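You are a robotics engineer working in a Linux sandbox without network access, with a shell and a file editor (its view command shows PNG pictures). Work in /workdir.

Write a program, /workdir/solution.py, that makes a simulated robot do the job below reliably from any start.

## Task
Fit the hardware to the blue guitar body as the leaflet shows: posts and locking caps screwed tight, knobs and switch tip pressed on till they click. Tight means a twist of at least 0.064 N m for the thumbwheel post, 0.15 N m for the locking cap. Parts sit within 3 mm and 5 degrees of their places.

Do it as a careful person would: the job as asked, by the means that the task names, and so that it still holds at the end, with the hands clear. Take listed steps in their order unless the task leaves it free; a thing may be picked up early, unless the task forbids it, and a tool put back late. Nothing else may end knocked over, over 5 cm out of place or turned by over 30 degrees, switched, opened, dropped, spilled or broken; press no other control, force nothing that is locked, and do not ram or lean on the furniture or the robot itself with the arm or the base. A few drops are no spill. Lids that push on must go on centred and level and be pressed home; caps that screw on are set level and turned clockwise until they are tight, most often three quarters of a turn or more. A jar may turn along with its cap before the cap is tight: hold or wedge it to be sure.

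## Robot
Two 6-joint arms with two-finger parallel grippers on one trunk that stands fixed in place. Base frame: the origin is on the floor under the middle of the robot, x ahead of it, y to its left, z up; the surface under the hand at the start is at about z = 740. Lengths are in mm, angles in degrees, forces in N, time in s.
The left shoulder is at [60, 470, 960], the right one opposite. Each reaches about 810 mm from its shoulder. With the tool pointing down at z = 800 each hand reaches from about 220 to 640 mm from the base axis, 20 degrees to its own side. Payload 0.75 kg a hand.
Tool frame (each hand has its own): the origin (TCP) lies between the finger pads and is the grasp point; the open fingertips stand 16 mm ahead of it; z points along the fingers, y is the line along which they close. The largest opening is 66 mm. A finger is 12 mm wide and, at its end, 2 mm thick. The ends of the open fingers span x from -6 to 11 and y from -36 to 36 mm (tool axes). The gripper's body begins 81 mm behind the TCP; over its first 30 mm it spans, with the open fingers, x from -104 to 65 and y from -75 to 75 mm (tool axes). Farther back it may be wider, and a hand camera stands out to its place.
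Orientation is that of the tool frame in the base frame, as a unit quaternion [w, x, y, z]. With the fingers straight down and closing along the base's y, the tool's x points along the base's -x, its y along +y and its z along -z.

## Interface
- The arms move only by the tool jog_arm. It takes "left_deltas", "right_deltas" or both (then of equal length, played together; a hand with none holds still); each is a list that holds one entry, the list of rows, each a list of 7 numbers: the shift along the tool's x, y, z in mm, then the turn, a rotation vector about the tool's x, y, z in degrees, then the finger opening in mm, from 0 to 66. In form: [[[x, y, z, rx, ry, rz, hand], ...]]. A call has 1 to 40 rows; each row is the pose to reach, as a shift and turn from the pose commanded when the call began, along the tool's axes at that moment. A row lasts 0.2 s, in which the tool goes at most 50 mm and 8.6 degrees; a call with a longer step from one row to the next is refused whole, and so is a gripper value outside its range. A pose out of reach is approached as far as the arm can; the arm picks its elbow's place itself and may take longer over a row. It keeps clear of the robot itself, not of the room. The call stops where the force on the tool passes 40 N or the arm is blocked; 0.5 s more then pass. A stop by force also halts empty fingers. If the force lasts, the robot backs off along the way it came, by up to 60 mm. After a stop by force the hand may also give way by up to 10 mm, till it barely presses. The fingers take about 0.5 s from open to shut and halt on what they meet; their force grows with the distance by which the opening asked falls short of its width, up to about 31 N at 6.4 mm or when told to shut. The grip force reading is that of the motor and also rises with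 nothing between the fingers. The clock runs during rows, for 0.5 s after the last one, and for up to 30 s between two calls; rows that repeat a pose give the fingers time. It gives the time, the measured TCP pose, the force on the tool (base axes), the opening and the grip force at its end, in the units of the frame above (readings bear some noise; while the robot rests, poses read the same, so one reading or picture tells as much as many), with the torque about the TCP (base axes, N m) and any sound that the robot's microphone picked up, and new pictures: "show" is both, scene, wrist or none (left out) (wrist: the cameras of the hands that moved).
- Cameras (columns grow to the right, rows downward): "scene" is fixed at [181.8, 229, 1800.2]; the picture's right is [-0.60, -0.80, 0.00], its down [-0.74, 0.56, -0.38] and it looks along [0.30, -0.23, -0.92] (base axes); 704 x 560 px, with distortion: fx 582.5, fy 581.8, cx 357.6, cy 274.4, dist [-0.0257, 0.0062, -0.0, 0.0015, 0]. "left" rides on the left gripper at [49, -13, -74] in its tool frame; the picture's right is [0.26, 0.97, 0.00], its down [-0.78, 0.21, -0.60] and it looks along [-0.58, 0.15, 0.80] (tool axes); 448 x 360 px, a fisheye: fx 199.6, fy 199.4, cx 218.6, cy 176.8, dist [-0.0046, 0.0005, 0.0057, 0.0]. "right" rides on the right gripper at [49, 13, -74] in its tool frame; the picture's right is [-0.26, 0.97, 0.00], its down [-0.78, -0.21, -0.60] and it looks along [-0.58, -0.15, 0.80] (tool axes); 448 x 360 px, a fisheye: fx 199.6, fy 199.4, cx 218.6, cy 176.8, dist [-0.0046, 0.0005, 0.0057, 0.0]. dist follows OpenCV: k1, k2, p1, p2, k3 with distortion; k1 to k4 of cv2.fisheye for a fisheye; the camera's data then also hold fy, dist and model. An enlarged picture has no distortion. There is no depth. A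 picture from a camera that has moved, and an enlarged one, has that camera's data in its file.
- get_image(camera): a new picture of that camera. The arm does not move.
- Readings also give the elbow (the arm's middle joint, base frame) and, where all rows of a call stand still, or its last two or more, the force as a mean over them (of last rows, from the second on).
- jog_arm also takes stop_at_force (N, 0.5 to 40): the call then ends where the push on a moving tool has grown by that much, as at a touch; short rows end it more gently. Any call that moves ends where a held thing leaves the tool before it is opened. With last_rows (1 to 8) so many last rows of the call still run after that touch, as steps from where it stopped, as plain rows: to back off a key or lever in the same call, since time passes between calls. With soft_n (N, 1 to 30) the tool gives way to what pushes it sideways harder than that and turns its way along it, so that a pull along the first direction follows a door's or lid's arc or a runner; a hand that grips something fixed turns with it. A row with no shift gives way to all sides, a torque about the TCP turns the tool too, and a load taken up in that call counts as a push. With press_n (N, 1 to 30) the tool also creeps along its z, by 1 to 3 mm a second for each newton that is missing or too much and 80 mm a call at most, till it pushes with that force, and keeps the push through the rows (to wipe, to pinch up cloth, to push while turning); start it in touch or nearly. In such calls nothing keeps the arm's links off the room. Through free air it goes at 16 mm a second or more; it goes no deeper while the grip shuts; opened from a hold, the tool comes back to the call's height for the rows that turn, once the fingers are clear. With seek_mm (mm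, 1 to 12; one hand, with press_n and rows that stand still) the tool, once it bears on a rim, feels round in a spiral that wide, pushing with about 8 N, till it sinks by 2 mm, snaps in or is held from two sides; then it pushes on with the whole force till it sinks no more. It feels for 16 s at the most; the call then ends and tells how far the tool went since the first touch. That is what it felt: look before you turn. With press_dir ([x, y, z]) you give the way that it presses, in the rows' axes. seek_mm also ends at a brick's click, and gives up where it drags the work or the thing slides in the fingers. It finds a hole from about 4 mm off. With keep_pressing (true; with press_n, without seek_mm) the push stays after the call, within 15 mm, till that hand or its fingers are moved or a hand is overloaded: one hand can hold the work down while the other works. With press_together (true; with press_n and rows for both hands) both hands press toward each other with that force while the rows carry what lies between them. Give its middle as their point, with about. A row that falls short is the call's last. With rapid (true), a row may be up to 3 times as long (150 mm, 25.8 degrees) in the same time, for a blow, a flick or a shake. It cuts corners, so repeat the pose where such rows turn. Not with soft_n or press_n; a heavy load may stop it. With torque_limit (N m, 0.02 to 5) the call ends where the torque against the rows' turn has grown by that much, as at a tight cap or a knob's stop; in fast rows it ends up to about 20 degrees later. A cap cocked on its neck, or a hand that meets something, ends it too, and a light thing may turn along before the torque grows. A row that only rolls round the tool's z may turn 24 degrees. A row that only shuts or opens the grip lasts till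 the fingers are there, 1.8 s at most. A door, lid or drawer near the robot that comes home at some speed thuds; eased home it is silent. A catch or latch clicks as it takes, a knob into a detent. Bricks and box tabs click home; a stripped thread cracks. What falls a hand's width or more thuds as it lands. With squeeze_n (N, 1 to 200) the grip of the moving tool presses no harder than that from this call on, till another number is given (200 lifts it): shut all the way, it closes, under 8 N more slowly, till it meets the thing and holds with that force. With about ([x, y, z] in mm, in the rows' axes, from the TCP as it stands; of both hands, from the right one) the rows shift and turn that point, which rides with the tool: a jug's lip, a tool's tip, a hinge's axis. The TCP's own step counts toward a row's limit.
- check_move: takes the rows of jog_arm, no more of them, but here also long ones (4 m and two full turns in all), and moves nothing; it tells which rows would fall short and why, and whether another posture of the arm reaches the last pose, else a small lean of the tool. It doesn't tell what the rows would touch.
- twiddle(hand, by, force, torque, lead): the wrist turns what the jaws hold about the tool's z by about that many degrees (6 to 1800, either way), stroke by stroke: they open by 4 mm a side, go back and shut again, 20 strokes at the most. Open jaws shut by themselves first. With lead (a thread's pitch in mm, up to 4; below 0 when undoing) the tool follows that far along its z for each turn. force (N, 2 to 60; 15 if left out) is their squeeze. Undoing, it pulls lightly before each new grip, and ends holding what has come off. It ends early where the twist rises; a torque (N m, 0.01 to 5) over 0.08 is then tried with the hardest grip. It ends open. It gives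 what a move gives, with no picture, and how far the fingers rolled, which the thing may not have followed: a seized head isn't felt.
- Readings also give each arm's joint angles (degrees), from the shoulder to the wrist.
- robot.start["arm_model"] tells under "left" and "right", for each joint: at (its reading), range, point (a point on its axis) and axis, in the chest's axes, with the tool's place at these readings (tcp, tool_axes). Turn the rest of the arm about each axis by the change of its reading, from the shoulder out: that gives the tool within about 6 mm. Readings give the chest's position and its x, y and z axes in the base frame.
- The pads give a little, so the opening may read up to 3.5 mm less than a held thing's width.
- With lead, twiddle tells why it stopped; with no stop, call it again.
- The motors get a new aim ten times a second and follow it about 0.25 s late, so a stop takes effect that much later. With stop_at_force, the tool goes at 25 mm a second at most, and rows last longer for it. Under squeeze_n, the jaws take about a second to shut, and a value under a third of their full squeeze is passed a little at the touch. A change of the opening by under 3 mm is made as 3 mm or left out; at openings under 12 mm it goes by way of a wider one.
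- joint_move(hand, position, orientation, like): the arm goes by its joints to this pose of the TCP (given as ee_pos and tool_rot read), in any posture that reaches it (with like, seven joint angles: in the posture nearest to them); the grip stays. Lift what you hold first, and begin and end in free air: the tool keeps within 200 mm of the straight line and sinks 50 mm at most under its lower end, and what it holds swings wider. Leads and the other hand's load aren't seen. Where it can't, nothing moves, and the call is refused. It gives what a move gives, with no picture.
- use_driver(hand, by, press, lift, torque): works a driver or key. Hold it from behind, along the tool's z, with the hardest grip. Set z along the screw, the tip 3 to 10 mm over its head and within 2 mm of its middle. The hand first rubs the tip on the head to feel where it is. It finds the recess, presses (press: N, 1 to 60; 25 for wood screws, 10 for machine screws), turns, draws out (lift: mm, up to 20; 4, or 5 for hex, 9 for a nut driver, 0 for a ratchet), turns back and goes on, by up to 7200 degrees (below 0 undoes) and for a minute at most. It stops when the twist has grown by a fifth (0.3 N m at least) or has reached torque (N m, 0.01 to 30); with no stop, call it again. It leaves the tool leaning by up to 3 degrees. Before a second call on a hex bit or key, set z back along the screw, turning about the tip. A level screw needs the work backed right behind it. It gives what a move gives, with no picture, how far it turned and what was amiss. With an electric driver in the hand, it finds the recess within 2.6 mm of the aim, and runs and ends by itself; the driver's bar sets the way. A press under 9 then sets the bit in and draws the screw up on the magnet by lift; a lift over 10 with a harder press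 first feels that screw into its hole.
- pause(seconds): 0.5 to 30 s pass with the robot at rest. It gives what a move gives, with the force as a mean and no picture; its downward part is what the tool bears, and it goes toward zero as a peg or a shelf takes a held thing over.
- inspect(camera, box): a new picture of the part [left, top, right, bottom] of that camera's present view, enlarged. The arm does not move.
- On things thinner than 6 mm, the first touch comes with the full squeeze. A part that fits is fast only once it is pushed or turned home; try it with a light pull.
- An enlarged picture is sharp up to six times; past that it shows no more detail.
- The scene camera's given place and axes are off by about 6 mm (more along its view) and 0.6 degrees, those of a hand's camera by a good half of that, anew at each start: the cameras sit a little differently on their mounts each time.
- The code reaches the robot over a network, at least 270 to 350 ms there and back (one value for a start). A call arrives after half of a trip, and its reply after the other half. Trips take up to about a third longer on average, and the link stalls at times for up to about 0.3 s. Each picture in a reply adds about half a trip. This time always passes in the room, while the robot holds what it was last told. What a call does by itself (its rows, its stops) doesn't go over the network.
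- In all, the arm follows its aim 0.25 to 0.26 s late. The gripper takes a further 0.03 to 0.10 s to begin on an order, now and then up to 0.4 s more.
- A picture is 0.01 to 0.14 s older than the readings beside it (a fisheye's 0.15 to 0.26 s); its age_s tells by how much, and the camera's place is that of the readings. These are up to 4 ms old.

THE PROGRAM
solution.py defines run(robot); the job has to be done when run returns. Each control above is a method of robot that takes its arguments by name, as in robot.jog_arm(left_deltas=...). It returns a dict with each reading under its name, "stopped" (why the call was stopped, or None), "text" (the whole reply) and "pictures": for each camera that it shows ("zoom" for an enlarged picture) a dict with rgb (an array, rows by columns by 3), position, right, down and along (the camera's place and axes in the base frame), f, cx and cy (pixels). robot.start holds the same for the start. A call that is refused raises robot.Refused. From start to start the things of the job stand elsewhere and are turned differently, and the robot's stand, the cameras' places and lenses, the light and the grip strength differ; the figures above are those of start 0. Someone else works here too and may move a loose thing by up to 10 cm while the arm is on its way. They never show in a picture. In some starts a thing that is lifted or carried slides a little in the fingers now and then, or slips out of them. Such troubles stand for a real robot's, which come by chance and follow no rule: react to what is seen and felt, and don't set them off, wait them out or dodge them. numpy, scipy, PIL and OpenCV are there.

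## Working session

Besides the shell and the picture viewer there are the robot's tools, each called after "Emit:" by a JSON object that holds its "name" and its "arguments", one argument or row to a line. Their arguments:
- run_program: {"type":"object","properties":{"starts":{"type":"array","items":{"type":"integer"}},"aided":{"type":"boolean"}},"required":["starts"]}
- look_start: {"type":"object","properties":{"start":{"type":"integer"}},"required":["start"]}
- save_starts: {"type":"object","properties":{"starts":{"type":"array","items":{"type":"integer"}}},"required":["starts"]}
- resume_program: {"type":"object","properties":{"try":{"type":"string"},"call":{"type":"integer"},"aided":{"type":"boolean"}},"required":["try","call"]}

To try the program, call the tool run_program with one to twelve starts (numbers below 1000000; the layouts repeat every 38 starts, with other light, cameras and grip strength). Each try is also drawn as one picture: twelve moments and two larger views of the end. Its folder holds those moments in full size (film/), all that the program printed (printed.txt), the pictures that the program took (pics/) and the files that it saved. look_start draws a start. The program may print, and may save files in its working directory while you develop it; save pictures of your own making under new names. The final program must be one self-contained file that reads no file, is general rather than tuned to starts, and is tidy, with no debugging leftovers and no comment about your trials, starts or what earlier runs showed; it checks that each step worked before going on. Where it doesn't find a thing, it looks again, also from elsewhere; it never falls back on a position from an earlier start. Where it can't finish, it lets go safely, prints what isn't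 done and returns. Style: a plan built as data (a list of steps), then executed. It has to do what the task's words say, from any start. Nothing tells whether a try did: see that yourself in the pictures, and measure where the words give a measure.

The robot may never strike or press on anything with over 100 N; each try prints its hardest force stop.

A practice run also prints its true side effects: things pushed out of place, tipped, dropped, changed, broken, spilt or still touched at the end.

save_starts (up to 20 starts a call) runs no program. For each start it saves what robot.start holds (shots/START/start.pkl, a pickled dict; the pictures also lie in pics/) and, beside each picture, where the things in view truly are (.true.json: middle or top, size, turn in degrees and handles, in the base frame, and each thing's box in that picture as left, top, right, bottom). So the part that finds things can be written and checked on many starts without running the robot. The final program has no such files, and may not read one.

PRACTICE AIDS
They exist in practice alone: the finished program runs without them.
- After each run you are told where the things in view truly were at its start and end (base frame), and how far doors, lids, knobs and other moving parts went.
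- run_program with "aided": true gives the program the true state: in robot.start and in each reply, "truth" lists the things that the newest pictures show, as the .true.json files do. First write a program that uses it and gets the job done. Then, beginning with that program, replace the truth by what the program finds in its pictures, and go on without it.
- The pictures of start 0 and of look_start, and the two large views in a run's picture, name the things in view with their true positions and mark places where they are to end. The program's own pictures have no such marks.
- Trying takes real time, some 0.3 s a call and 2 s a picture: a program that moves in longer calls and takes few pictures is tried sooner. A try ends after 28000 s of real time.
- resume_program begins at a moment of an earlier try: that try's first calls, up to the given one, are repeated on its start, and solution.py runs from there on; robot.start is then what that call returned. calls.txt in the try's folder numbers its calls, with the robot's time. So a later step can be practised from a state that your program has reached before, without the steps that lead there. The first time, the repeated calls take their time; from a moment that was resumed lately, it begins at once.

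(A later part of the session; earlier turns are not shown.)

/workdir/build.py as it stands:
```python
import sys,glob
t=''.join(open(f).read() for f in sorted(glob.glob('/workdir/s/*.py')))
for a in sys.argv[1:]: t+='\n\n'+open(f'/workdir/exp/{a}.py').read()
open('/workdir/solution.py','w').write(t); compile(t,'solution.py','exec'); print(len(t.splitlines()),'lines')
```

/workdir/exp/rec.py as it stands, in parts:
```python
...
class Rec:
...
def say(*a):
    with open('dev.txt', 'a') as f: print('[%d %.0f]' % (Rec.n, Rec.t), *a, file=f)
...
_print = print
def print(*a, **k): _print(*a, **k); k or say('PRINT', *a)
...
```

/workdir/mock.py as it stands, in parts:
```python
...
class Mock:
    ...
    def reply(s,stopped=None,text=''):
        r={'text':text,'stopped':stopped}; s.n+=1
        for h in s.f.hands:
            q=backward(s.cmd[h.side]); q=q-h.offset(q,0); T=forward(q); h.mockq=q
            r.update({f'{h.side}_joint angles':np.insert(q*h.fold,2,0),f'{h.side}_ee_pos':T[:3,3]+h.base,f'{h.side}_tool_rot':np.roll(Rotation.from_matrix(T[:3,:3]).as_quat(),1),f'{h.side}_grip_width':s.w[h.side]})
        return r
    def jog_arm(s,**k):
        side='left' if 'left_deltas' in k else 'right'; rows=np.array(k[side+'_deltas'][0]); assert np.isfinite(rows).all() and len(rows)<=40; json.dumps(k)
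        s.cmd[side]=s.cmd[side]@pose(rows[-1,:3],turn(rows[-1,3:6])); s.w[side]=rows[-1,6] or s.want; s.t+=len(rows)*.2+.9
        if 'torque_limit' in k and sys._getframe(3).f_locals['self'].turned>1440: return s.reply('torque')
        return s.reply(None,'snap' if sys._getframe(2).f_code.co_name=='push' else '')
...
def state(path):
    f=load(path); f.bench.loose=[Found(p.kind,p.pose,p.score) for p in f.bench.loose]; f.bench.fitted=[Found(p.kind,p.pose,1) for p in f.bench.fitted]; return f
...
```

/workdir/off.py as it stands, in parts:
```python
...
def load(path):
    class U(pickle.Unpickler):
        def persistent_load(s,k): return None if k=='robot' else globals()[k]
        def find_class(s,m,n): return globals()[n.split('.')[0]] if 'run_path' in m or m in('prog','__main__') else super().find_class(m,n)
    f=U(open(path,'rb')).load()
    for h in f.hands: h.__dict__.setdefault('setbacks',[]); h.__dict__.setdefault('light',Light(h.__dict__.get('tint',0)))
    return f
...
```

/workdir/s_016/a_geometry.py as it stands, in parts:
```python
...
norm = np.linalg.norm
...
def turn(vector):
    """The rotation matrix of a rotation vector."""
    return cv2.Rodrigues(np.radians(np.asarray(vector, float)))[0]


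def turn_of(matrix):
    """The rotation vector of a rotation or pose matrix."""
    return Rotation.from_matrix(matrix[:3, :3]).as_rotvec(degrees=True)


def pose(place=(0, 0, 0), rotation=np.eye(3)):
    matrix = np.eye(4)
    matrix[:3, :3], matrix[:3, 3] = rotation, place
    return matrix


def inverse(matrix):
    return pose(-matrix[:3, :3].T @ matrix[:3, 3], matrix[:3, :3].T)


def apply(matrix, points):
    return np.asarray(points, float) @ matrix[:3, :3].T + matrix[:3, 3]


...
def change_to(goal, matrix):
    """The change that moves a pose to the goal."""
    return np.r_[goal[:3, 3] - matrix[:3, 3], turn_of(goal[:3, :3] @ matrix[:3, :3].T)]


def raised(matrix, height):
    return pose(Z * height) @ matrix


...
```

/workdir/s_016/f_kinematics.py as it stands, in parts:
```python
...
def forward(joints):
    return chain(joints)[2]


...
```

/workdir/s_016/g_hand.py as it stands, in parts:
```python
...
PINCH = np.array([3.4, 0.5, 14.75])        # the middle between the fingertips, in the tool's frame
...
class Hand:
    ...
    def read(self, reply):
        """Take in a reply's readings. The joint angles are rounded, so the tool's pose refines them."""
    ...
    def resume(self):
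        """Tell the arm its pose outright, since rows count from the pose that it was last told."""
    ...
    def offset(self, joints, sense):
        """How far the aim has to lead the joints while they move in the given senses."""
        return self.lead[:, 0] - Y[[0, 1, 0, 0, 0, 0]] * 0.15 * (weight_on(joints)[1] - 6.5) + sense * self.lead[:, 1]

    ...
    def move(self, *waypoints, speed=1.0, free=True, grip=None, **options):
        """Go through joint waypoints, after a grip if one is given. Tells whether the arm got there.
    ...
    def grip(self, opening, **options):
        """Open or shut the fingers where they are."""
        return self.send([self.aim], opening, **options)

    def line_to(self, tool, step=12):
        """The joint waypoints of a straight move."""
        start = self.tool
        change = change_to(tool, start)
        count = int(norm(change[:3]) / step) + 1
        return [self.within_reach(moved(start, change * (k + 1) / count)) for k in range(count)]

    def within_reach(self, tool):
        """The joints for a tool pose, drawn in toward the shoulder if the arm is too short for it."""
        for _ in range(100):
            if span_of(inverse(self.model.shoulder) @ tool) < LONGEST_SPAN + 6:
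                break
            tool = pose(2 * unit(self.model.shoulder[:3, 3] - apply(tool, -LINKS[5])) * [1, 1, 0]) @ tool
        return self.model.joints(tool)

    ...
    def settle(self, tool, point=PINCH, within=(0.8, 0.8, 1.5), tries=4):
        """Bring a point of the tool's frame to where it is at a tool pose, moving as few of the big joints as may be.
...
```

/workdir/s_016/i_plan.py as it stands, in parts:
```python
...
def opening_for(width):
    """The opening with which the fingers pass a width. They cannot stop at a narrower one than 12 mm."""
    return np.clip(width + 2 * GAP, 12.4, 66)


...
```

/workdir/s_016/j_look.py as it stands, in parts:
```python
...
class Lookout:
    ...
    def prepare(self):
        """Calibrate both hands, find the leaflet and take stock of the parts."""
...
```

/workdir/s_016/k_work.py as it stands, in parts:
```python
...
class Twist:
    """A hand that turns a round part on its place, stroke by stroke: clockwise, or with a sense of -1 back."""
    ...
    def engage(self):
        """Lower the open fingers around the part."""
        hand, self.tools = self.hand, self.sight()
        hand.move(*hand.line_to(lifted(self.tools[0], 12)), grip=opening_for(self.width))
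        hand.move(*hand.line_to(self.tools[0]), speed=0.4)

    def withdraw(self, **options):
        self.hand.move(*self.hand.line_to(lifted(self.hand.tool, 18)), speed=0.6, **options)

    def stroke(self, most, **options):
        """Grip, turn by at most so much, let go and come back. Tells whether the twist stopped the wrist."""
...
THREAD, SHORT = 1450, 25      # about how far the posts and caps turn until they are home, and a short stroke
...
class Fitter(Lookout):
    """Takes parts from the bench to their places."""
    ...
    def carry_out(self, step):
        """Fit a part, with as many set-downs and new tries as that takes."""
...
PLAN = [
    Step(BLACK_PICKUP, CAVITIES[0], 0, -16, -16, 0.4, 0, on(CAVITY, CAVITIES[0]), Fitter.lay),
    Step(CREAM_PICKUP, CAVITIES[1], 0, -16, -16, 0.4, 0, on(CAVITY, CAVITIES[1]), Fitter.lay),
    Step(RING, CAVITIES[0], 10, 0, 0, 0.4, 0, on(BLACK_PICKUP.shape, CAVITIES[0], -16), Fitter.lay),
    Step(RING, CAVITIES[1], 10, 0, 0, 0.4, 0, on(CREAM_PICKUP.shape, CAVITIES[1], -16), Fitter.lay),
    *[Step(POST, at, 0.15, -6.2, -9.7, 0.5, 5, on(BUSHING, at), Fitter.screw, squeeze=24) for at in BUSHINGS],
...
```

```bash
cd /workdir; grep -n "CAP\b" -A6 s/c_catalogue.py | head -40; sed -n '/^def best_stroke/,/^def best_press/p' s/i_plan.py; grep -n "def opening_for" -A5 s/*.py; python3 - <<'E'
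import json,glob
f=sorted(glob.glob('shots/0/pics/*scene*.true.json'))[0]
d=json.load(open(f)); d=d if isinstance(d,list) else d.get('things',d)
for t in d:
    if 'cap' in t['name'] or 'post' in t['name']: print(t)
E
grep -h "stroke \(left\|right\)\|STEP 1[45]\|CHECK" runs/016_start30/dev.txt runs/016_start13/dev.txt runs/016_start1/dev.txt | cut -c1-110
```

```text
131:CAP = Kind('locking cap', [lathe((9.1, 0), (10.1, 1), (10.1, 10.5), (9, 11.9))],
132-           [(GOLD, lathe((10.1, 0), (10.1, 11.9), sides=20))],
133-           [0 * Y, 90 * Y], [(Y, 20, 0, 0, 10.5), (Z, 11.9, 6, -6, 6, 5.95, 3)],
134-           [circle(4, 0, sides=16)[::-1]] * 2, odd_rests=[180 * Y], blanks=[circle(4, 11.9, sides=16)] * 3)
135-KNOB = Kind('knob', [lathe((12.4, 0), (11.9, 15.5), (10.5, 17))],
136-            [(DARK, lathe((12.4, 0), (11.7, 16.8), sides=20)), (CHROME, lathe((8.1, 16.8), (8.1, 17), sides=12))],
137-            [0 * Y, 88 * Y], [(Y, 24.4, 0, 0, 15), (Z, 17, 7, -7, 7, 8.5, 3)],
--
143:KINDS = [BLACK_PICKUP, CREAM_PICKUP, RING, POST, BRIDGE, SADDLE, TAILPIECE, CAP, KNOB, TIP]
def best_stroke(kind, place, hands, obstacles):
    """A hand, and the tool poses along which it turns a round part clockwise about its axis the farthest."""
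    grip, leans = kind.grips[0], np.arange(-45, 46, 5)
    grasps = np.array([pose((4 * sine, 0, 0.75 * grip.low + 0.25 * grip.high + 5 * abs(sine)), pointing(0, lean)) @ pose(-PINCH)
                       for lean, sine in zip(leans, np.sin(np.radians(leans)))])
    tools = place @ np.array([pose(rotation=turn(-Z * angle)) for angle in range(0, 360, 5)]) @ grasps[:, None]
    roomy, choices = obstacles.tightness(tools, opening_for(grip.width)) < 6, []
    for hand in hands:
        joints, strain = hand.model.strain(tools)
        onward = roomy & np.isfinite(strain) & (abs(np.roll(joints, -1, axis=1) - joints) < 20).all(axis=2)
        lengths = np.zeros(onward.shape, int)
        for _ in range(37):
            lengths = onward * (1 + np.roll(lengths, -1, axis=1))
        scores = np.log(lengths + 0.1) - (leans[:, None] / 55) ** 2
        grasp, first = np.unravel_index(scores.argmax(), scores.shape)
        choices.append((scores.max(), hand, np.roll(tools[grasp], -first, axis=0)[:lengths[grasp, first]]))
    _, hand, stroke = max(choices, key=lambda choice: choice[0])
    if len(stroke) < 5:
        raise Trouble('no hand can turn it')
    return hand, stroke


def best_press(point, hands, obstacles, idle):
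s/i_plan.py:13:def opening_for(width):
s/i_plan.py-14-    """The opening with which the fingers pass a width. They cannot stop at a narrower one than 12 mm."""
s/i_plan.py-15-    return np.clip(width + 2 * GAP, 12.4, 66)
s/i_plan.py-16-
s/i_plan.py-17-
s/i_plan.py-18-@functools.cache
{'name': 'thumbwheel post', 'centre': [640.0, -327.0, 751.0], 'size': [22.0, 22.0, 27.0], 'yaw': -69.0, 'tilt': 90, 'foot_top_z': [740.0, 762.0], 'box': [430, 153, 440, 163]}
{'name': 'locking cap', 'centre': [610.0, -375.0, 755.0], 'size': [20.0, 20.0, 12.0], 'yaw': 99.0, 'tilt': 0, 'foot_top_z': [749.0, 761.0], 'box': [456, 150, 467, 160]}
{'name': 'thumbwheel post', 'centre': [317.0, -303.0, 760.0], 'size': [22.0, 22.0, 27.0], 'yaw': 66.0, 'tilt': 90, 'foot_top_z': [749.0, 771.0], 'box': [528, 267, 539, 280]}
{'name': 'locking cap', 'centre': [513.0, -434.0, 755.0], 'size': [20.0, 20.0, 12.0], 'yaw': 47.0, 'tilt': 0, 'foot_top_z': [749.0, 761.0], 'box': [508, 166, 518, 177]}
[231 496] stroke left 85 lean 25 tips [44.68 43.85  3.81]
[311 754]   CHECK 0.1
[354 841] stroke left 180 lean 0 tips [-43.   44.    1.7]
[426 1075]   CHECK 0.1
[681 1566] STEP 14 locking cap at (43, 92) known cckkt
[715 1625] stroke left 135 lean 20 tips [44.18 92.68 19.14]
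[867 2033]   CHECK 0.15
[868 2035] STEP 15 locking cap at (-43, 92) known ckkt
[901 2100] stroke left 180 lean 0 tips [-43.    92.    17.42]
[970 2345]   CHECK 0.15
[402 857] stroke right 175 lean 5 tips [42.78 44.27  2.14]
[470 1089]   CHECK 0.1
[502 1142] stroke right 180 lean 0 tips [-43.   44.    1.7]
[558 1354]   CHECK 0.1
[980 2067] STEP 14 locking cap at (43, 92) known cckkkt
[1029 2155] stroke right 120 lean 25 tips [42.56 93.63 19.54]
[1112 2428]   CHECK 0.15
[1113 2429] STEP 15 locking cap at (-43, 92) known ckkkt
[1142 2476] stroke right 180 lean 0 tips [-43.    92.    17.42]
[1214 2738]   CHECK 0.18
[247 505] stroke left 90 lean 25 tips [44.68 43.85  3.81]
[327 760]   CHECK 0.1
[359 824] stroke left 180 lean 0 tips [-43.   44.    1.7]
[427 1061]   CHECK 0.1
[732 1598] STEP 14 locking cap at (43, 92) known cckkkt
[759 1646] stroke left 135 lean 15 tips [43.9  92.52 18.72]
[909 2026]   CHECK 0.18
[910 2028] STEP 15 locking cap at (-43, 92) known ckkkt
[937 2076] stroke left 180 lean 0 tips [-43.    92.    17.42]
[1022 2357]   CHECK 0.22
```

```bash
cd /workdir; cat t35.py | head -60; grep -h "STEP 0\|DONE 13\|DONE 15" runs/016_start*/dev.txt | cut -c1-60 | head -40; cat mock.py | head -90
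```

```text
from off import *
import re
for run in sorted(glob.glob('runs/016_start*')):
    L=stream(run+'/log.pkl'); D={r[0]:r for r in L}; out=[]
    for l in open(run+'/dev.txt'):
        n=re.match(r'\[(\d+)',l)
        if not n: continue
        n=int(n[1])
        if 'STEP' in l: k=int(l.split('STEP')[1].split()[0])
        if 'stroke' in l: n0=n; side=l.split('stroke')[1].split()[0]; ln=l.split('lean')[1].split()[0]
        if 'CHECK' in l and k>=14:
            G=[r for r in L if n0<r[0]<=n and r[1]=='jog_arm' and 'squeeze_n' in r[2]]
            s=''
            for r in G[-17:]:
                lim=r[2].get('torque_limit')
                s+=' %s%.0f%s'%('' if lim==0.08 else 'f' if lim is None else 'c', 100*r[3][side+'_ft_torque'][2], '!' if r[3]['stopped'] else '')
            print(run[9:],k,'l%s %s F%.0f'%(ln,l.split()[-1],G[-1][3][side+'_finger_force']),s)
[56 136] STEP 0 black pickup at (0, 0) known bcckkkpppprrsss
[732 1598] DONE 13 83 s
[1023 2359] DONE 15 331 s
[60 140] STEP 0 black pickup at (0, 0) known bcckkkpppprrsss
[975 2025] DONE 13 106 s
[1393 3031] DONE 15 499 s
[59 138] STEP 0 black pickup at (0, 0) known bcckkkpppprrsss
[980 2067] DONE 13 57 s
[1215 2740] DONE 15 310 s
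[59 140] STEP 0 black pickup at (0, 0) known bcckkpppprrssss
[681 1566] DONE 13 92 s
[971 2347] DONE 15 312 s
[63 155] STEP 0 black pickup at (0, 0) known bckkkpppprrssss
[952 2197] DONE 13 58 s
[1179 2864] DONE 15 318 s
[63 151] STEP 0 black pickup at (0, 0) known bcckkkpppprrsss
[1077 2214] DONE 13 50 s
[1325 2880] DONE 15 308 s
[61 145] STEP 0 black pickup at (0, 0) known bcckkkpppprrsss
[700 1626] DONE 13 93 s
[960 2357] DONE 15 317 s
[57 132] STEP 0 black pickup at (0, 0) known bcckkkpppprrsss
[766 1704] DONE 13 90 s
[1377 2978] DONE 15 869 s
[65 145] STEP 0 black pickup at (0, 0) known bcckkkpppprrsss
[676 1501] DONE 13 63 s
[929 2214] DONE 15 328 s
[64 146] STEP 0 black pickup at (0, 0) known bcckkkpppprrsss
[627 1449] DONE 13 89 s
[843 2085] DONE 15 322 s
[56 136] STEP 0 black pickup at (0, 0) known bcckkpppprrssss
[1012 2104] DONE 13 68 s
[1287 2843] DONE 15 354 s
[61 135] STEP 0 black pickup at (0, 0) known bcckkkpppprrsss
[1221 2620] DONE 13 119 s
[1536 3448] DONE 15 432 s
"""mock.py STATE steps : run steps against a kinematic stand-in (no vision) to catch slips in the code"""
from off import *
import traceback
class Mock:
    class Refused(Exception): pass
    def __init__(s,f): s.f=f; s.cmd={h.side:forward(h.joints) for h in f.hands}; s.w={h.side:h.width for h in f.hands}; s.t=0; s.n=0; s.want=20; s.turns=0; s.pic=pic(sorted(glob.glob('/workdir/runs/011_start0/pics/*zoom.png'))[0])
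    def reply(s,stopped=None,text=''):
        r={'text':text,'stopped':stopped}; s.n+=1
        for h in s.f.hands:
            q=backward(s.cmd[h.side]); q=q-h.offset(q,0); T=forward(q); h.mockq=q
            r.update({f'{h.side}_joint angles':np.insert(q*h.fold,2,0),f'{h.side}_ee_pos':T[:3,3]+h.base,f'{h.side}_tool_rot':np.roll(Rotation.from_matrix(T[:3,:3]).as_quat(),1),f'{h.side}_grip_width':s.w[h.side]})
        return r
    def jog_arm(s,**k):
        side='left' if 'left_deltas' in k else 'right'; rows=np.array(k[side+'_deltas'][0]); assert np.isfinite(rows).all() and len(rows)<=40; json.dumps(k)
        s.cmd[side]=s.cmd[side]@pose(rows[-1,:3],turn(rows[-1,3:6])); s.w[side]=rows[-1,6] or s.want; s.t+=len(rows)*.2+.9
        if 'torque_limit' in k and sys._getframe(3).f_locals['self'].turned>1440: return s.reply('torque')
        return s.reply(None,'snap' if sys._getframe(2).f_code.co_name=='push' else '')
    def joint_move(s,hand,position,orientation):
        h=next(h for h in s.f.hands if h.side==hand); s.cmd[hand]=pose(position-h.base,Rotation.from_quat(np.roll(orientation,-1)).as_matrix()); return s.reply()
    def inspect(s,camera,box):
        h=next(h for h in s.f.hands if h.side==camera); C=pose(np.median(h.lens_shifts,axis=0))@forward(h.joints)@MOUNTS[camera]; s.t+=.6
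        return {'pictures':{'zoom':{**s.pic,'position':C[:3,3]+h.base,'right':C[:3,0],'down':C[:3,1],'along':C[:3,2]}}}
def fit(views,shape,start,spread,reach,expected=None): return Fit(start,.7,np.eye(6),50)
def again(self,hand,part):
    self.bench.forget(part); v=hand.zoom(ball(middle_of(part),20)); part=Found(part.kind,part.pose if part.score else raised(part.pose,rise_to_rest(part.kind,part.pose)),.7); self.bench.note([part]); return part,v
Lookout.look_again=again
_pick=Fitter.pick
def pick(s,kind,tr,tool): M.want=tr.width-1; return _pick(s,kind,tr,tool)
Fitter.pick=pick
_sp=Fitter.sight_place
def sp(s,st):
    v=_sp(s,st); d=v.eye-st.place(st.seat)[:3,3]; LOG.append('%s%.0f/%.0f'%(s.out[0].side[0],angle_between(d,Z),norm(d))); return v
Fitter.sight_place=sp
_bs=best_stroke
def best_stroke(*a):
    r=_bs(*a); LOG.append('stroke %s %d lean %.0f'%(r[0].side,5*len(r[1])-5,angle_between(r[1][0][:3,2],-Z))); return r
_plan=plan
def plan(*a):
    r=_plan(*a); r and LOG.append('[%s %s %.0f>%.0f]'%(r.hand.side[0],'F' if r.final else 'via',angle_between((r.source@r.grasp)[:3,2],-Z),angle_between((r.target@r.grasp)[:3,2],-Z))); return r
import d; d.fit,d.plan,d.best_stroke=fit,plan,best_stroke
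class _T(Twist):
    def withdraw(s,**k): LOG.append('n%d/%.0f'%(s.strokes,s.turned)); return super().withdraw(**k)
d.Twist=_T
def state(path):
    f=load(path); f.bench.loose=[Found(p.kind,p.pose,p.score) for p in f.bench.loose]; f.bench.fitted=[Found(p.kind,p.pose,1) for p in f.bench.fitted]; return f
if __name__=='__main__':
    f=state(sys.argv[1]); M=Mock(f)
    for h in f.hands: h.robot=M; h.aim=None; h.learn=lambda *a:0; h.lead[:,1]*=.1
    for k in eval(sys.argv[2]):
        LOG=[]; t=time.process_time(); t0=M.t
        try: f.carry_out(PLAN[k])
        except Trouble as e: print('TROUBLE',e)
        print(k,PLAN[k].name,'sim %.0f cpu %.0f'%(M.t-t0,time.process_time()-t),*LOG,flush=True)
    if len(sys.argv)>3: exec(sys.argv[3])
```

```bash
cd /workdir; cat > exp/x6.py <<'E'
def capstate(tw):
    r = tw.hand.robot.get_image(camera=tw.hand.side)
    caps = [t for t in r.get('truth', []) if 'cap' in t['name'] and t['centre'][2] > 805]
    return (caps[0]['yaw'], caps[0]['centre'][2]) if caps else (np.nan, np.nan)
def rows_to(hand, joints_list, **options):
    sense = np.sign(joints_list[-1] - hand.joints) * (abs(joints_list[-1] - hand.joints) > .3)
    aims = [q + hand.offset(q, sense) for q in joints_list]
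    steps = inverse(forward(hand.aim)) @ np.array([forward(a) for a in aims])
    rows = [[*s[:3, 3].tolist(), *turn_of(s).tolist(), hand.opening] for s in steps]
    hand.read(hand.robot.jog_arm(**{f'{hand.side}_deltas': [rows]}, **options)); hand.aim = aims[-1]
    if hand.reply['stopped']: hand.resume()
def custom(tw, name, most=30, per=5, shift=(0, 0, 0), load=(0, 0, 0), wide=None, back=False, squeeze=200, shut=True, hot=False, look=True, tilt=(0, 0, 0)):
    hand = tw.hand
    first = tw.tools[0] @ pose(PINCH) @ pose(shift, turn(np.array(tilt, float))) @ pose(-PINCH)
    centre = apply(tw.tools[0], PINCH)
    tools = [pose(centre) @ pose(rotation=turn(-Z * a)) @ pose(-centre) @ first for a in np.arange(0, most + .1, per)]
    if back:
        tools = tools[::-1]; hand.move(*[hand.within_reach(raised(t, 3)) for t in tools[:0:-1]], hand.within_reach(tools[0]))
    hand.settle(tools[0], within=(1.0, 1.0, 4))
    if wide: hand.grip(wide)
    if shut and not hot: hand.grip(0, squeeze_n=squeeze)
    w0 = hand.width; start = hand.tool
    if hot: hand.opening = 0.0
    if any(load): hand.move(hand.within_reach(tools[0] @ pose(load)), free=False)
    rows_to(hand, [hand.within_reach(t @ pose(load)) for t in tools[1:]], **({'rapid': True} if per > 8 else {}), **({'squeeze_n': 200} if hot else {}))
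    r = hand.reply; s = hand.side
    note = 'tz %.2f defl %.2f w %.1f>%.1f ff %.1f F %s ang %.0f' % (r[s + '_ft_torque'][2], (hand.aim - hand.joints)[5], w0, hand.width, r[s + '_finger_force'], np.round(r[s + '_ft_force'], 0), norm(change_to(hand.tool, start)[3:]))
    path = [tw.tools[0]] if back else [raised(t, 3) for t in tw.tools[min(int(most / 5), len(tw.tools) - 2):0:-1]] + [tw.tools[0]]
    hand.move(*map(hand.within_reach, path), grip=opening_for(tw.width))
    st = capstate(tw) if look else (np.nan, np.nan)
    say('EXP', name, 'yaw %.0f z %.0f' % st, note)
    return st[0]
def twid(tw, name, **k):
    hand = tw.hand
    hand.settle(tw.tools[0], within=(1.0, 1.0, 4))
    try:
        hand.read(hand.robot.twiddle(hand=hand.side, **k)); say('TWIDDLE', hand.reply['text'][:700].replace('\n', ' | '))
    except hand.robot.Refused as e: say('REFUSED', e)
    hand.opening = opening_for(tw.width); hand.resume(); hand.grip(opening_for(tw.width))
    hand.move(*hand.line_to(raised(hand.tool, 16)), speed=.5)
    hand.move(hand.within_reach(raised(tw.tools[0], 16))); tw.engage()
    say('EXP', name, 'yaw %.0f z %.0f' % capstate(tw))
def experiment(self, part, step):
    tw = Twist(self, part, step, 1); tw.last = None
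    say('EXP set', capstate(tw))
    while tw.turned < 0.85 * THREAD: tw.stroke(max(0.85 * THREAD - tw.turned, SHORT), torque_limit=0.08)
    last = capstate(tw)[0]; tw.tools = tw.sight()
    for _ in range(10):
        now = custom(tw, 'home', 60, squeeze=11)
        if abs((now - last + 180) % 360 - 180) < 25: break
        last = now
    custom(tw, 'air', shut=False, look=False)
    for sq in (11, 16, 21, 200, 200, 200): custom(tw, 'squeeze%d' % sq, squeeze=sq)
    tests = [('slow', dict(per=1.5)), ('fast', dict(most=72, per=24)), ('hot', dict(most=72, per=8, hot=True, wide=40)), ('wide', dict(wide=45)),
             ('deep', dict(shift=(0, 0, 2))), ('high', dict(shift=(0, 0, -3))), ('y+', dict(load=(0, 5, 0))), ('y-', dict(load=(0, -5, 0))),
             ('xoff', dict(shift=(4.5, 0, 0))), ('xoff-', dict(shift=(-4.5, 0, 0))), ('tilt', dict(tilt=(8, 0, 0), shift=(0, 0, -1.5))), ('plain', {})]
    order = np.random.default_rng(int(tw.hand.lens_shifts[0][0] * 1e4) % 1000).permutation(len(tests))
    for i, (name, k) in enumerate([tests[j] for j in order] + [('twiddle', None)]):
        if Rec.t > 1150 and k is not None: continue
        if i % 2 == 0: tw.tools = tw.sight()
        custom(tw, 'back', 25, back=True)
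        if k is None: twid(tw, name, by=90, force=60, torque=0.3, lead=1.0)
        else:
            custom(tw, name, **{'most': 45, **k}); custom(tw, name, **k)
    tw.withdraw(opening=30)
    return True
def run(robot):
    robot = Rec(robot); t0 = time.process_time()
    try:
        fitter = Fitter(robot); fitter.prepare()
        fitter.carry_out(PLAN[13]); say('DONE 13')
        fitter.carry_out(PLAN[15]._replace(fasten=experiment))
    except Exception: say(traceback.format_exc()); _print(traceback.format_exc()[-200:])
    say('END cpu', time.process_time() - t0)
_advance = Fitter.advance
def advance(self, *a):
    if Rec.t > 600: raise RuntimeError('late')
    return _advance(self, *a)
Fitter.advance = advance
E
cat off.py | head -30; cat d.py; ls runs/015_start30/state_*
```

```text
from d import *
exec(open('/workdir/exp/rec.py').read().split('def brief')[0].replace("np.set_printoptions","(lambda **k:0)"))
def brief(p): return '%s %s t%.0f h%.0f sc%.2f' % (p.kind.name, middle_of(p).round(1), angle_between(p.pose[:3, 2], Z), bearing(p.pose[:3, 0 if abs(p.pose[2, 2]) > .9 else 2]), p.score)
def load(path):
    class U(pickle.Unpickler):
        def persistent_load(s,k): return None if k=='robot' else globals()[k]
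        def find_class(s,m,n): return globals()[n.split('.')[0]] if 'run_path' in m or m in('prog','__main__') else super().find_class(m,n)
    f=U(open(path,'rb')).load()
    for h in f.hands: h.__dict__.setdefault('setbacks',[]); h.__dict__.setdefault('light',Light(h.__dict__.get('tint',0)))
    return f
def pics_of(run):
    C=[l.split() for l in open(f'/workdir/runs/{run}/calls.txt')]
    Z_=sorted(glob.glob(f'/workdir/runs/{run}/pics/*_zoom.png'),key=lambda f:int(f.split('/')[-1].split('_')[0]))
    return dict(zip([int(c[0]) for c in C if c[3]=='inspect'],Z_))
def pic(f): return {**json.load(open(f[:-3]+'json')),'rgb':np.array(Image.open(f).convert('RGB'))}
def stream(f):
    L=[]
    if os.path.exists(f):
        with open(f,'rb') as h:
            while True:
                try: L.append(pickle.load(h))
                except EOFError: break
    return L
class Run:
    def __init__(s,run):
        s.run=run; s.P=pics_of(run); s.S={r[0]:r for r in stream(f'/workdir/runs/{run}/seen.pkl')}; s.F=stream(f'/workdir/runs/{run}/fits.pkl')
    def view(s,n,known=None):
        _,side,cam,tool,tint,w,o,scr,*size=s.S[n]; p=pic(s.P[n]); p=shrunk(p,size[0]/len(p['rgb'])) if size else p
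        v=View(p,cam,[(old_gripper(w),tool,.5 if o<w else 2) if os.environ.get('OLD') else (gripper_shape(w+1.2),tool,float(os.environ.get('MARGIN',.4))) if o<w-2 else (gripper_shape(w),tool,1.5)]+[(eval(k),T,m) for k,T,m in scr if k],Light(*tint) if isinstance(tint,tuple) else Light(tint,getattr(s,'level',{}).get(side,125))); v.tool=tool; v.n=n; v.side=side; v.run=s.run
        if known is not None: classify(v,known)
import sys,pickle,json,os,glob,time
from PIL import Image
for _f in sorted(glob.glob('/workdir/s/*.py')): exec(compile(open(_f).read(),_f,'exec'))
np.set_printoptions(precision=2,suppress=True,linewidth=200)
def save(name,im): Image.fromarray(np.clip(im,0,255).astype(np.uint8)).save('/workdir/pics/'+name+'.png')
def tile(ims,n):
    h=max(i.shape[0] for i in ims); w=max(i.shape[1] for i in ims)
    W=np.zeros((h*((len(ims)+n-1)//n),w*n,3),np.uint8)
    for k,i in enumerate(ims):
        if i.ndim==2: i=np.dstack([i]*3)
        W[k//n*h:k//n*h+i.shape[0],k%n*w:k%n*w+i.shape[1]]=np.clip(i,0,255)
    return W
def draw(v,items,text='',k=1,crop=None):
    im=cv2.resize(v.rgb,None,fx=k,fy=k,interpolation=cv2.INTER_CUBIC).copy()
    for i,(sh,T) in enumerate(items):
        e=v.edges_of(sh,T)
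        for u in e.pixels: 
            a=np.round((u+.5)*k-.5).astype(int); im[a[1],a[0]]=[(0,255,0),(255,0,255),(0,255,255),(255,255,0)][i%4]
    if crop is not None:
        c,r=crop; c=np.clip((np.array(c)*k).astype(int),r,np.array(im.shape[1::-1])-r); im=im[c[1]-r:c[1]+r,c[0]-r:c[0]+r].copy()
    cv2.putText(im,text,(3,14),0,.45,(0,0,0),3); cv2.putText(im,text,(3,14),0,.45,(255,255,255),1); return im
def ortho(v,z,x0,x1,y0,y1,s):
    A,B=np.meshgrid(np.arange(x1,x0,-s),np.arange(y1,y0,-s),indexing='ij')
    return cv2.remap(v.rgb,v.project(np.stack([A,B,np.full_like(A,z,float)],-1)).astype(np.float32),None,cv2.INTER_LINEAR)
OFF={0:(0,0),1:(50,0),2:(50,-100),3:(50,-100),4:(100,0),5:(50,0),6:(100,-150),7:(50,0),8:(0,-100),9:(50,-100),10:(50,-50),11:(50,0),12:(100,0),13:(0,-100),14:(0,0),15:(0,-50),16:(50,0),17:(50,-50),18:(0,0),19:(100,-50)}
from scipy.spatial import cKDTree
def tune(build,p0,sd,groups,reaches=(8,6,4,3,3,3),quiet=False):
    """groups: list of dict(views=[(view,key)], pose, cov, exp); build(p,key)->Shape"""
    p=np.array(p0,float); n=len(p); sd=np.broadcast_to(sd,n)
    for reach in reaches:
        keys={k for g in groups for v,k in g['views']}
        S={k:build(p,k) for k in keys}; SP={k:[build(p+.02*np.eye(n)[j],k) for j in range(n)] for k in keys}
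        H=np.diag(1/sd**2); b=(p0-p)/sd**2; subs=[]; sc=[]
        for g in groups:
            T=g['pose']; Js=[];ws=[];rs=[]
            for v,k in g['views']:
                e=v.edges_of(S[k],T)
                if not len(e.points): continue
                off,st=v.edges_near(e,reach); sg=reach/3.2; m=st*np.exp(-.5*(off/sg)**2); w=m.sum(1)/(m.sum(1)+.15)*e.weights/sg**2; r=(m*off).sum(1)/(m.sum(1)+1e-9)
                sc.append(np.average(m.max(1),weights=e.weights))
                J=np.zeros((len(r),n))
                for j in range(n):
                    e2=v.edges_of(SP[k][j],T); dd,i=cKDTree(np.c_[e2.points,abs(e2.normals)*3]).query(np.c_[e.points,abs(e.normals)*3])
                    J[:,j]=np.clip(((e2.pixels[i]-e.pixels)*e.normals).sum(1)/.02,-60,60)*(dd<3)*(abs((e2.normals[i]*e.normals).sum(1))>.98)
                    J[abs(J[:,j])>4*norm(e.slopes,axis=1),j]=0
                Js.append(np.c_[J,e.slopes,np.radians(np.cross(e.points-T[:3,3],e.slopes)),e.outward]); ws.append(w); rs.append(r)
            J=np.vstack(Js); w=np.concatenate(ws)/4; r=np.concatenate(rs)
            A=J.T@(J*w[:,None]); c=J.T@(w*r); P=np.eye(7)/.25**2; cov=np.array(g['cov'],float); P[:6,:6]=np.linalg.inv(np.diag(cov**2) if cov.ndim==1 else cov)
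            A[n:,n:]+=P; c[n:]+=P@np.r_[change_to(g['exp'],T),0]
            H+=A[:n,:n]-A[:n,n:]@np.linalg.solve(A[n:,n:],A[n:,:n]); b+=c[:n]-A[:n,n:]@np.linalg.solve(A[n:,n:],c[n:]); subs.append((A,c))
        x=np.linalg.solve(H,b); p+=x
        for g,(A,c) in zip(groups,subs):
            y=np.linalg.solve(A[n:,n:],c[n:]-A[n:,:n]@x); g['pose']=moved(g['pose'],y[:6]); g['bloom']=y[6]
    if not quiet: print('p',p,'\n  sd',np.sqrt(np.diag(np.linalg.inv(H))),'score',np.mean(sc).round(2))
    return p
runs/015_start30/state_1029_19.pkl
runs/015_start30/state_120_2.pkl
runs/015_start30/state_144_3.pkl
runs/015_start30/state_180_4.pkl
runs/015_start30/state_317_5.pkl
runs/015_start30/state_436_6.pkl
runs/015_start30/state_459_7.pkl
runs/015_start30/state_486_8.pkl
runs/015_start30/state_514_9.pkl
runs/015_start30/state_543_10.pkl
runs/015_start30/state_582_11.pkl
runs/015_start30/state_58_0.pkl
runs/015_start30/state_620_12.pkl
runs/015_start30/state_647_13.pkl
runs/015_start30/state_686_14.pkl
runs/015_start30/state_818_15.pkl
runs/015_start30/state_83_1.pkl
runs/015_start30/state_904_16.pkl
runs/015_start30/state_940_17.pkl
runs/015_start30/state_989_18.pkl
```

```bash
cd /workdir; sed -i 's/for t in tools\[1:\]\], \*\*({.rapid/for t in tools], **({"rapid/; s/{"rapid'"'"': True}/{"rapid": True}/' exp/x6.py; grep -n "rapid" exp/x6.py; cat > t42.py <<'E'
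from mock import *
import mock
class M2(Mock):
    yaw=0
    def reply(s,*a,**k):
        r=super().reply(*a,**k)
        for side in ('left','right'): r.update({side+'_ft_torque':[0,0,0],side+'_ft_force':[0,0,0],side+'_finger_force':3})
        return r
    def jog_arm(s,**k):
        side='left' if 'left_deltas' in k else 'right'; rows=np.array([[0]*7]+k[side+'_deltas'][0])
        R=Rotation.from_rotvec(rows[:,3:6],degrees=True); m=np.degrees((R[:-1].inv()*R[1:]).magnitude()).max()
        assert m<(25.8 if k.get('rapid') else 8.6),m
        return super().jog_arm(**k)
    def get_image(s,camera): s.t+=.6; return {'truth':[{'name':'locking cap','centre':[0,0,814],'yaw':3}]}
    def twiddle(s,**k): return s.reply()
f=state('runs/015_start30/state_647_13.pkl'); M=mock.M=M2(f); mock.LOG=[]
for h in f.hands: h.robot=M; h.aim=None; h.learn=lambda *a:0; h.lead[:,1]*=.1
def say(*a): print(M.t.__round__(),*a)
exec(open('exp/x6.py').read().split('def run(')[0])
f.carry_out(PLAN[13]); f.carry_out(PLAN[15]._replace(fasten=experiment)); print(mock.LOG)
E
timeout 500 python3 t42.py 2>&1 | cut -c1-150 | tail -60
```

```text
25:    rows_to(hand, [hand.within_reach(t @ pose(load)) for t in tools], **({"rapid": True} if per > 8 else {}), **({'squeeze_n': 200} if hot else {}))
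136 EXP set (3, 814)
Traceback (most recent call last):
  File "/workdir/t42.py", line 20, in <module>
    f.carry_out(PLAN[13]); f.carry_out(PLAN[15]._replace(fasten=experiment)); print(mock.LOG)
                           ~~~~~~~~~~~^^^^^^^^^^^^^^^^^^^^^^^^^^^^^^^^^^^^^^
  File "/workdir/s/k_work.py", line 162, in carry_out
    if step.fasten(self, part, step):
       ~~~~~~~~~~~^^^^^^^^^^^^^^^^^^
  File "<string>", line 46, in experiment
  File "/workdir/s/k_work.py", line 124, in stroke
    stopped = not hand.move(*map(hand.within_reach, tools[1:]), free=False, grip=0, squeeze_n=self.squeeze, **options)
                  ~~~~~~~~~^^^^^^^^^^^^^^^^^^^^^^^^^^^^^^^^^^^^^^^^^^^^^^^^^^^^^^^^^^^^^^^^^^^^^^^^^^^^^^^^^^^^^^^^^^^
  File "/workdir/s/g_hand.py", line 181, in move
    if not self.send(aims + aims[-1:] * 2 + [goal + self.offset(goal, 0)], **options):
           ~~~~~~~~~^^^^^^^^^^^^^^^^^^^^^^^^^^^^^^^^^^^^^^^^^^^^^^^^^^^^^^^^^^^^^^^^^
  File "/workdir/s/g_hand.py", line 152, in send
    self.read(self.robot.jog_arm(**{f'{self.side}_deltas': [rows]}, **extra))
              ~~~~~~~~~~~~~~~~~~^^^^^^^^^^^^^^^^^^^^^^^^^^^^^^^^^^^^^^^^^^^^
  File "/workdir/t42.py", line 13, in jog_arm
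    return super().jog_arm(**k)
           ~~~~~~~~~~~~~~~^^^^^
  File "/workdir/mock.py", line 16, in jog_arm
    if 'torque_limit' in k and sys._getframe(3).f_locals['self'].turned>1440: return s.reply('torque')
                               ^^^^^^^^^^^^^^^^^^^^^^^^^^^^^^^^^^^^^^^^
AttributeError: 'Hand' object has no attribute 'turned'
```

```bash
cd /workdir; sed -i "s/        return super().jog_arm(\*\*k)/        k.pop('torque_limit',0); return super().jog_arm(**k)/" t42.py; timeout 500 python3 t42.py 2>&1 | cut -c1-150 | awk 'NR<14||NR%4==0' | tail -40
```

```text
136 EXP set (3, 814)
248 EXP home yaw 3 z 814 tz 0.00 defl -0.20 w 19.0>19.0 ff 3.0 F [0 0 0] ang 60
253 EXP air yaw nan z nan tz 0.00 defl -0.20 w 26.0>26.0 ff 3.0 F [0 0 0] ang 30
260 EXP squeeze11 yaw 3 z 814 tz 0.00 defl -0.20 w 19.0>19.0 ff 3.0 F [0 0 0] ang 30
267 EXP squeeze16 yaw 3 z 814 tz 0.00 defl -0.20 w 19.0>19.0 ff 3.0 F [0 0 0] ang 30
274 EXP squeeze21 yaw 3 z 814 tz 0.00 defl -0.20 w 19.0>19.0 ff 3.0 F [0 0 0] ang 30
281 EXP squeeze200 yaw 3 z 814 tz 0.00 defl -0.20 w 19.0>19.0 ff 3.0 F [0 0 0] ang 30
288 EXP squeeze200 yaw 3 z 814 tz 0.00 defl -0.20 w 19.0>19.0 ff 3.0 F [0 0 0] ang 30
295 EXP squeeze200 yaw 3 z 814 tz 0.00 defl -0.20 w 19.0>19.0 ff 3.0 F [0 0 0] ang 30
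304 EXP back yaw 3 z 814 tz 0.00 defl -0.20 w 19.0>19.0 ff 3.0 F [0 0 0] ang 25
313 EXP wide yaw 3 z 814 tz 0.00 defl -0.20 w 19.0>19.0 ff 3.0 F [0 0 0] ang 45
321 EXP wide yaw 3 z 814 tz 0.00 defl -0.20 w 19.0>19.0 ff 3.0 F [0 0 0] ang 30
329 EXP back yaw 3 z 814 tz 0.00 defl -0.20 w 19.0>19.0 ff 3.0 F [0 0 0] ang 25
352 EXP back yaw 3 z 814 tz 0.00 defl -0.20 w 19.0>19.0 ff 3.0 F [0 0 0] ang 25
393 EXP deep yaw 3 z 814 tz 0.00 defl -0.20 w 19.0>19.0 ff 3.0 F [0 0 0] ang 45
429 EXP y- yaw 3 z 814 tz 0.00 defl -0.20 w 19.0>19.0 ff 3.0 F [0 0 0] ang 30
464 EXP back yaw 3 z 814 tz 0.00 defl -0.20 w 19.0>19.0 ff 3.0 F [0 0 0] ang 25
501 EXP y+ yaw 3 z 814 tz 0.00 defl -0.20 w 19.0>19.0 ff 3.0 F [0 0 0] ang 45
535 EXP hot yaw 3 z 814 tz 0.00 defl -0.20 w 40.0>19.0 ff 3.0 F [0 0 0] ang 72
571 EXP back yaw 3 z 814 tz 0.00 defl -0.20 w 19.0>19.0 ff 3.0 F [0 0 0] ang 25
606 EXP slow yaw 3 z 814 tz 0.00 defl -0.20 w 19.0>19.0 ff 3.0 F [0 0 0] ang 45
634 EXP twiddle yaw 3 z 814
```

```bash
cd /workdir; python3 build.py rec x6
```

```text
2543 lines
```

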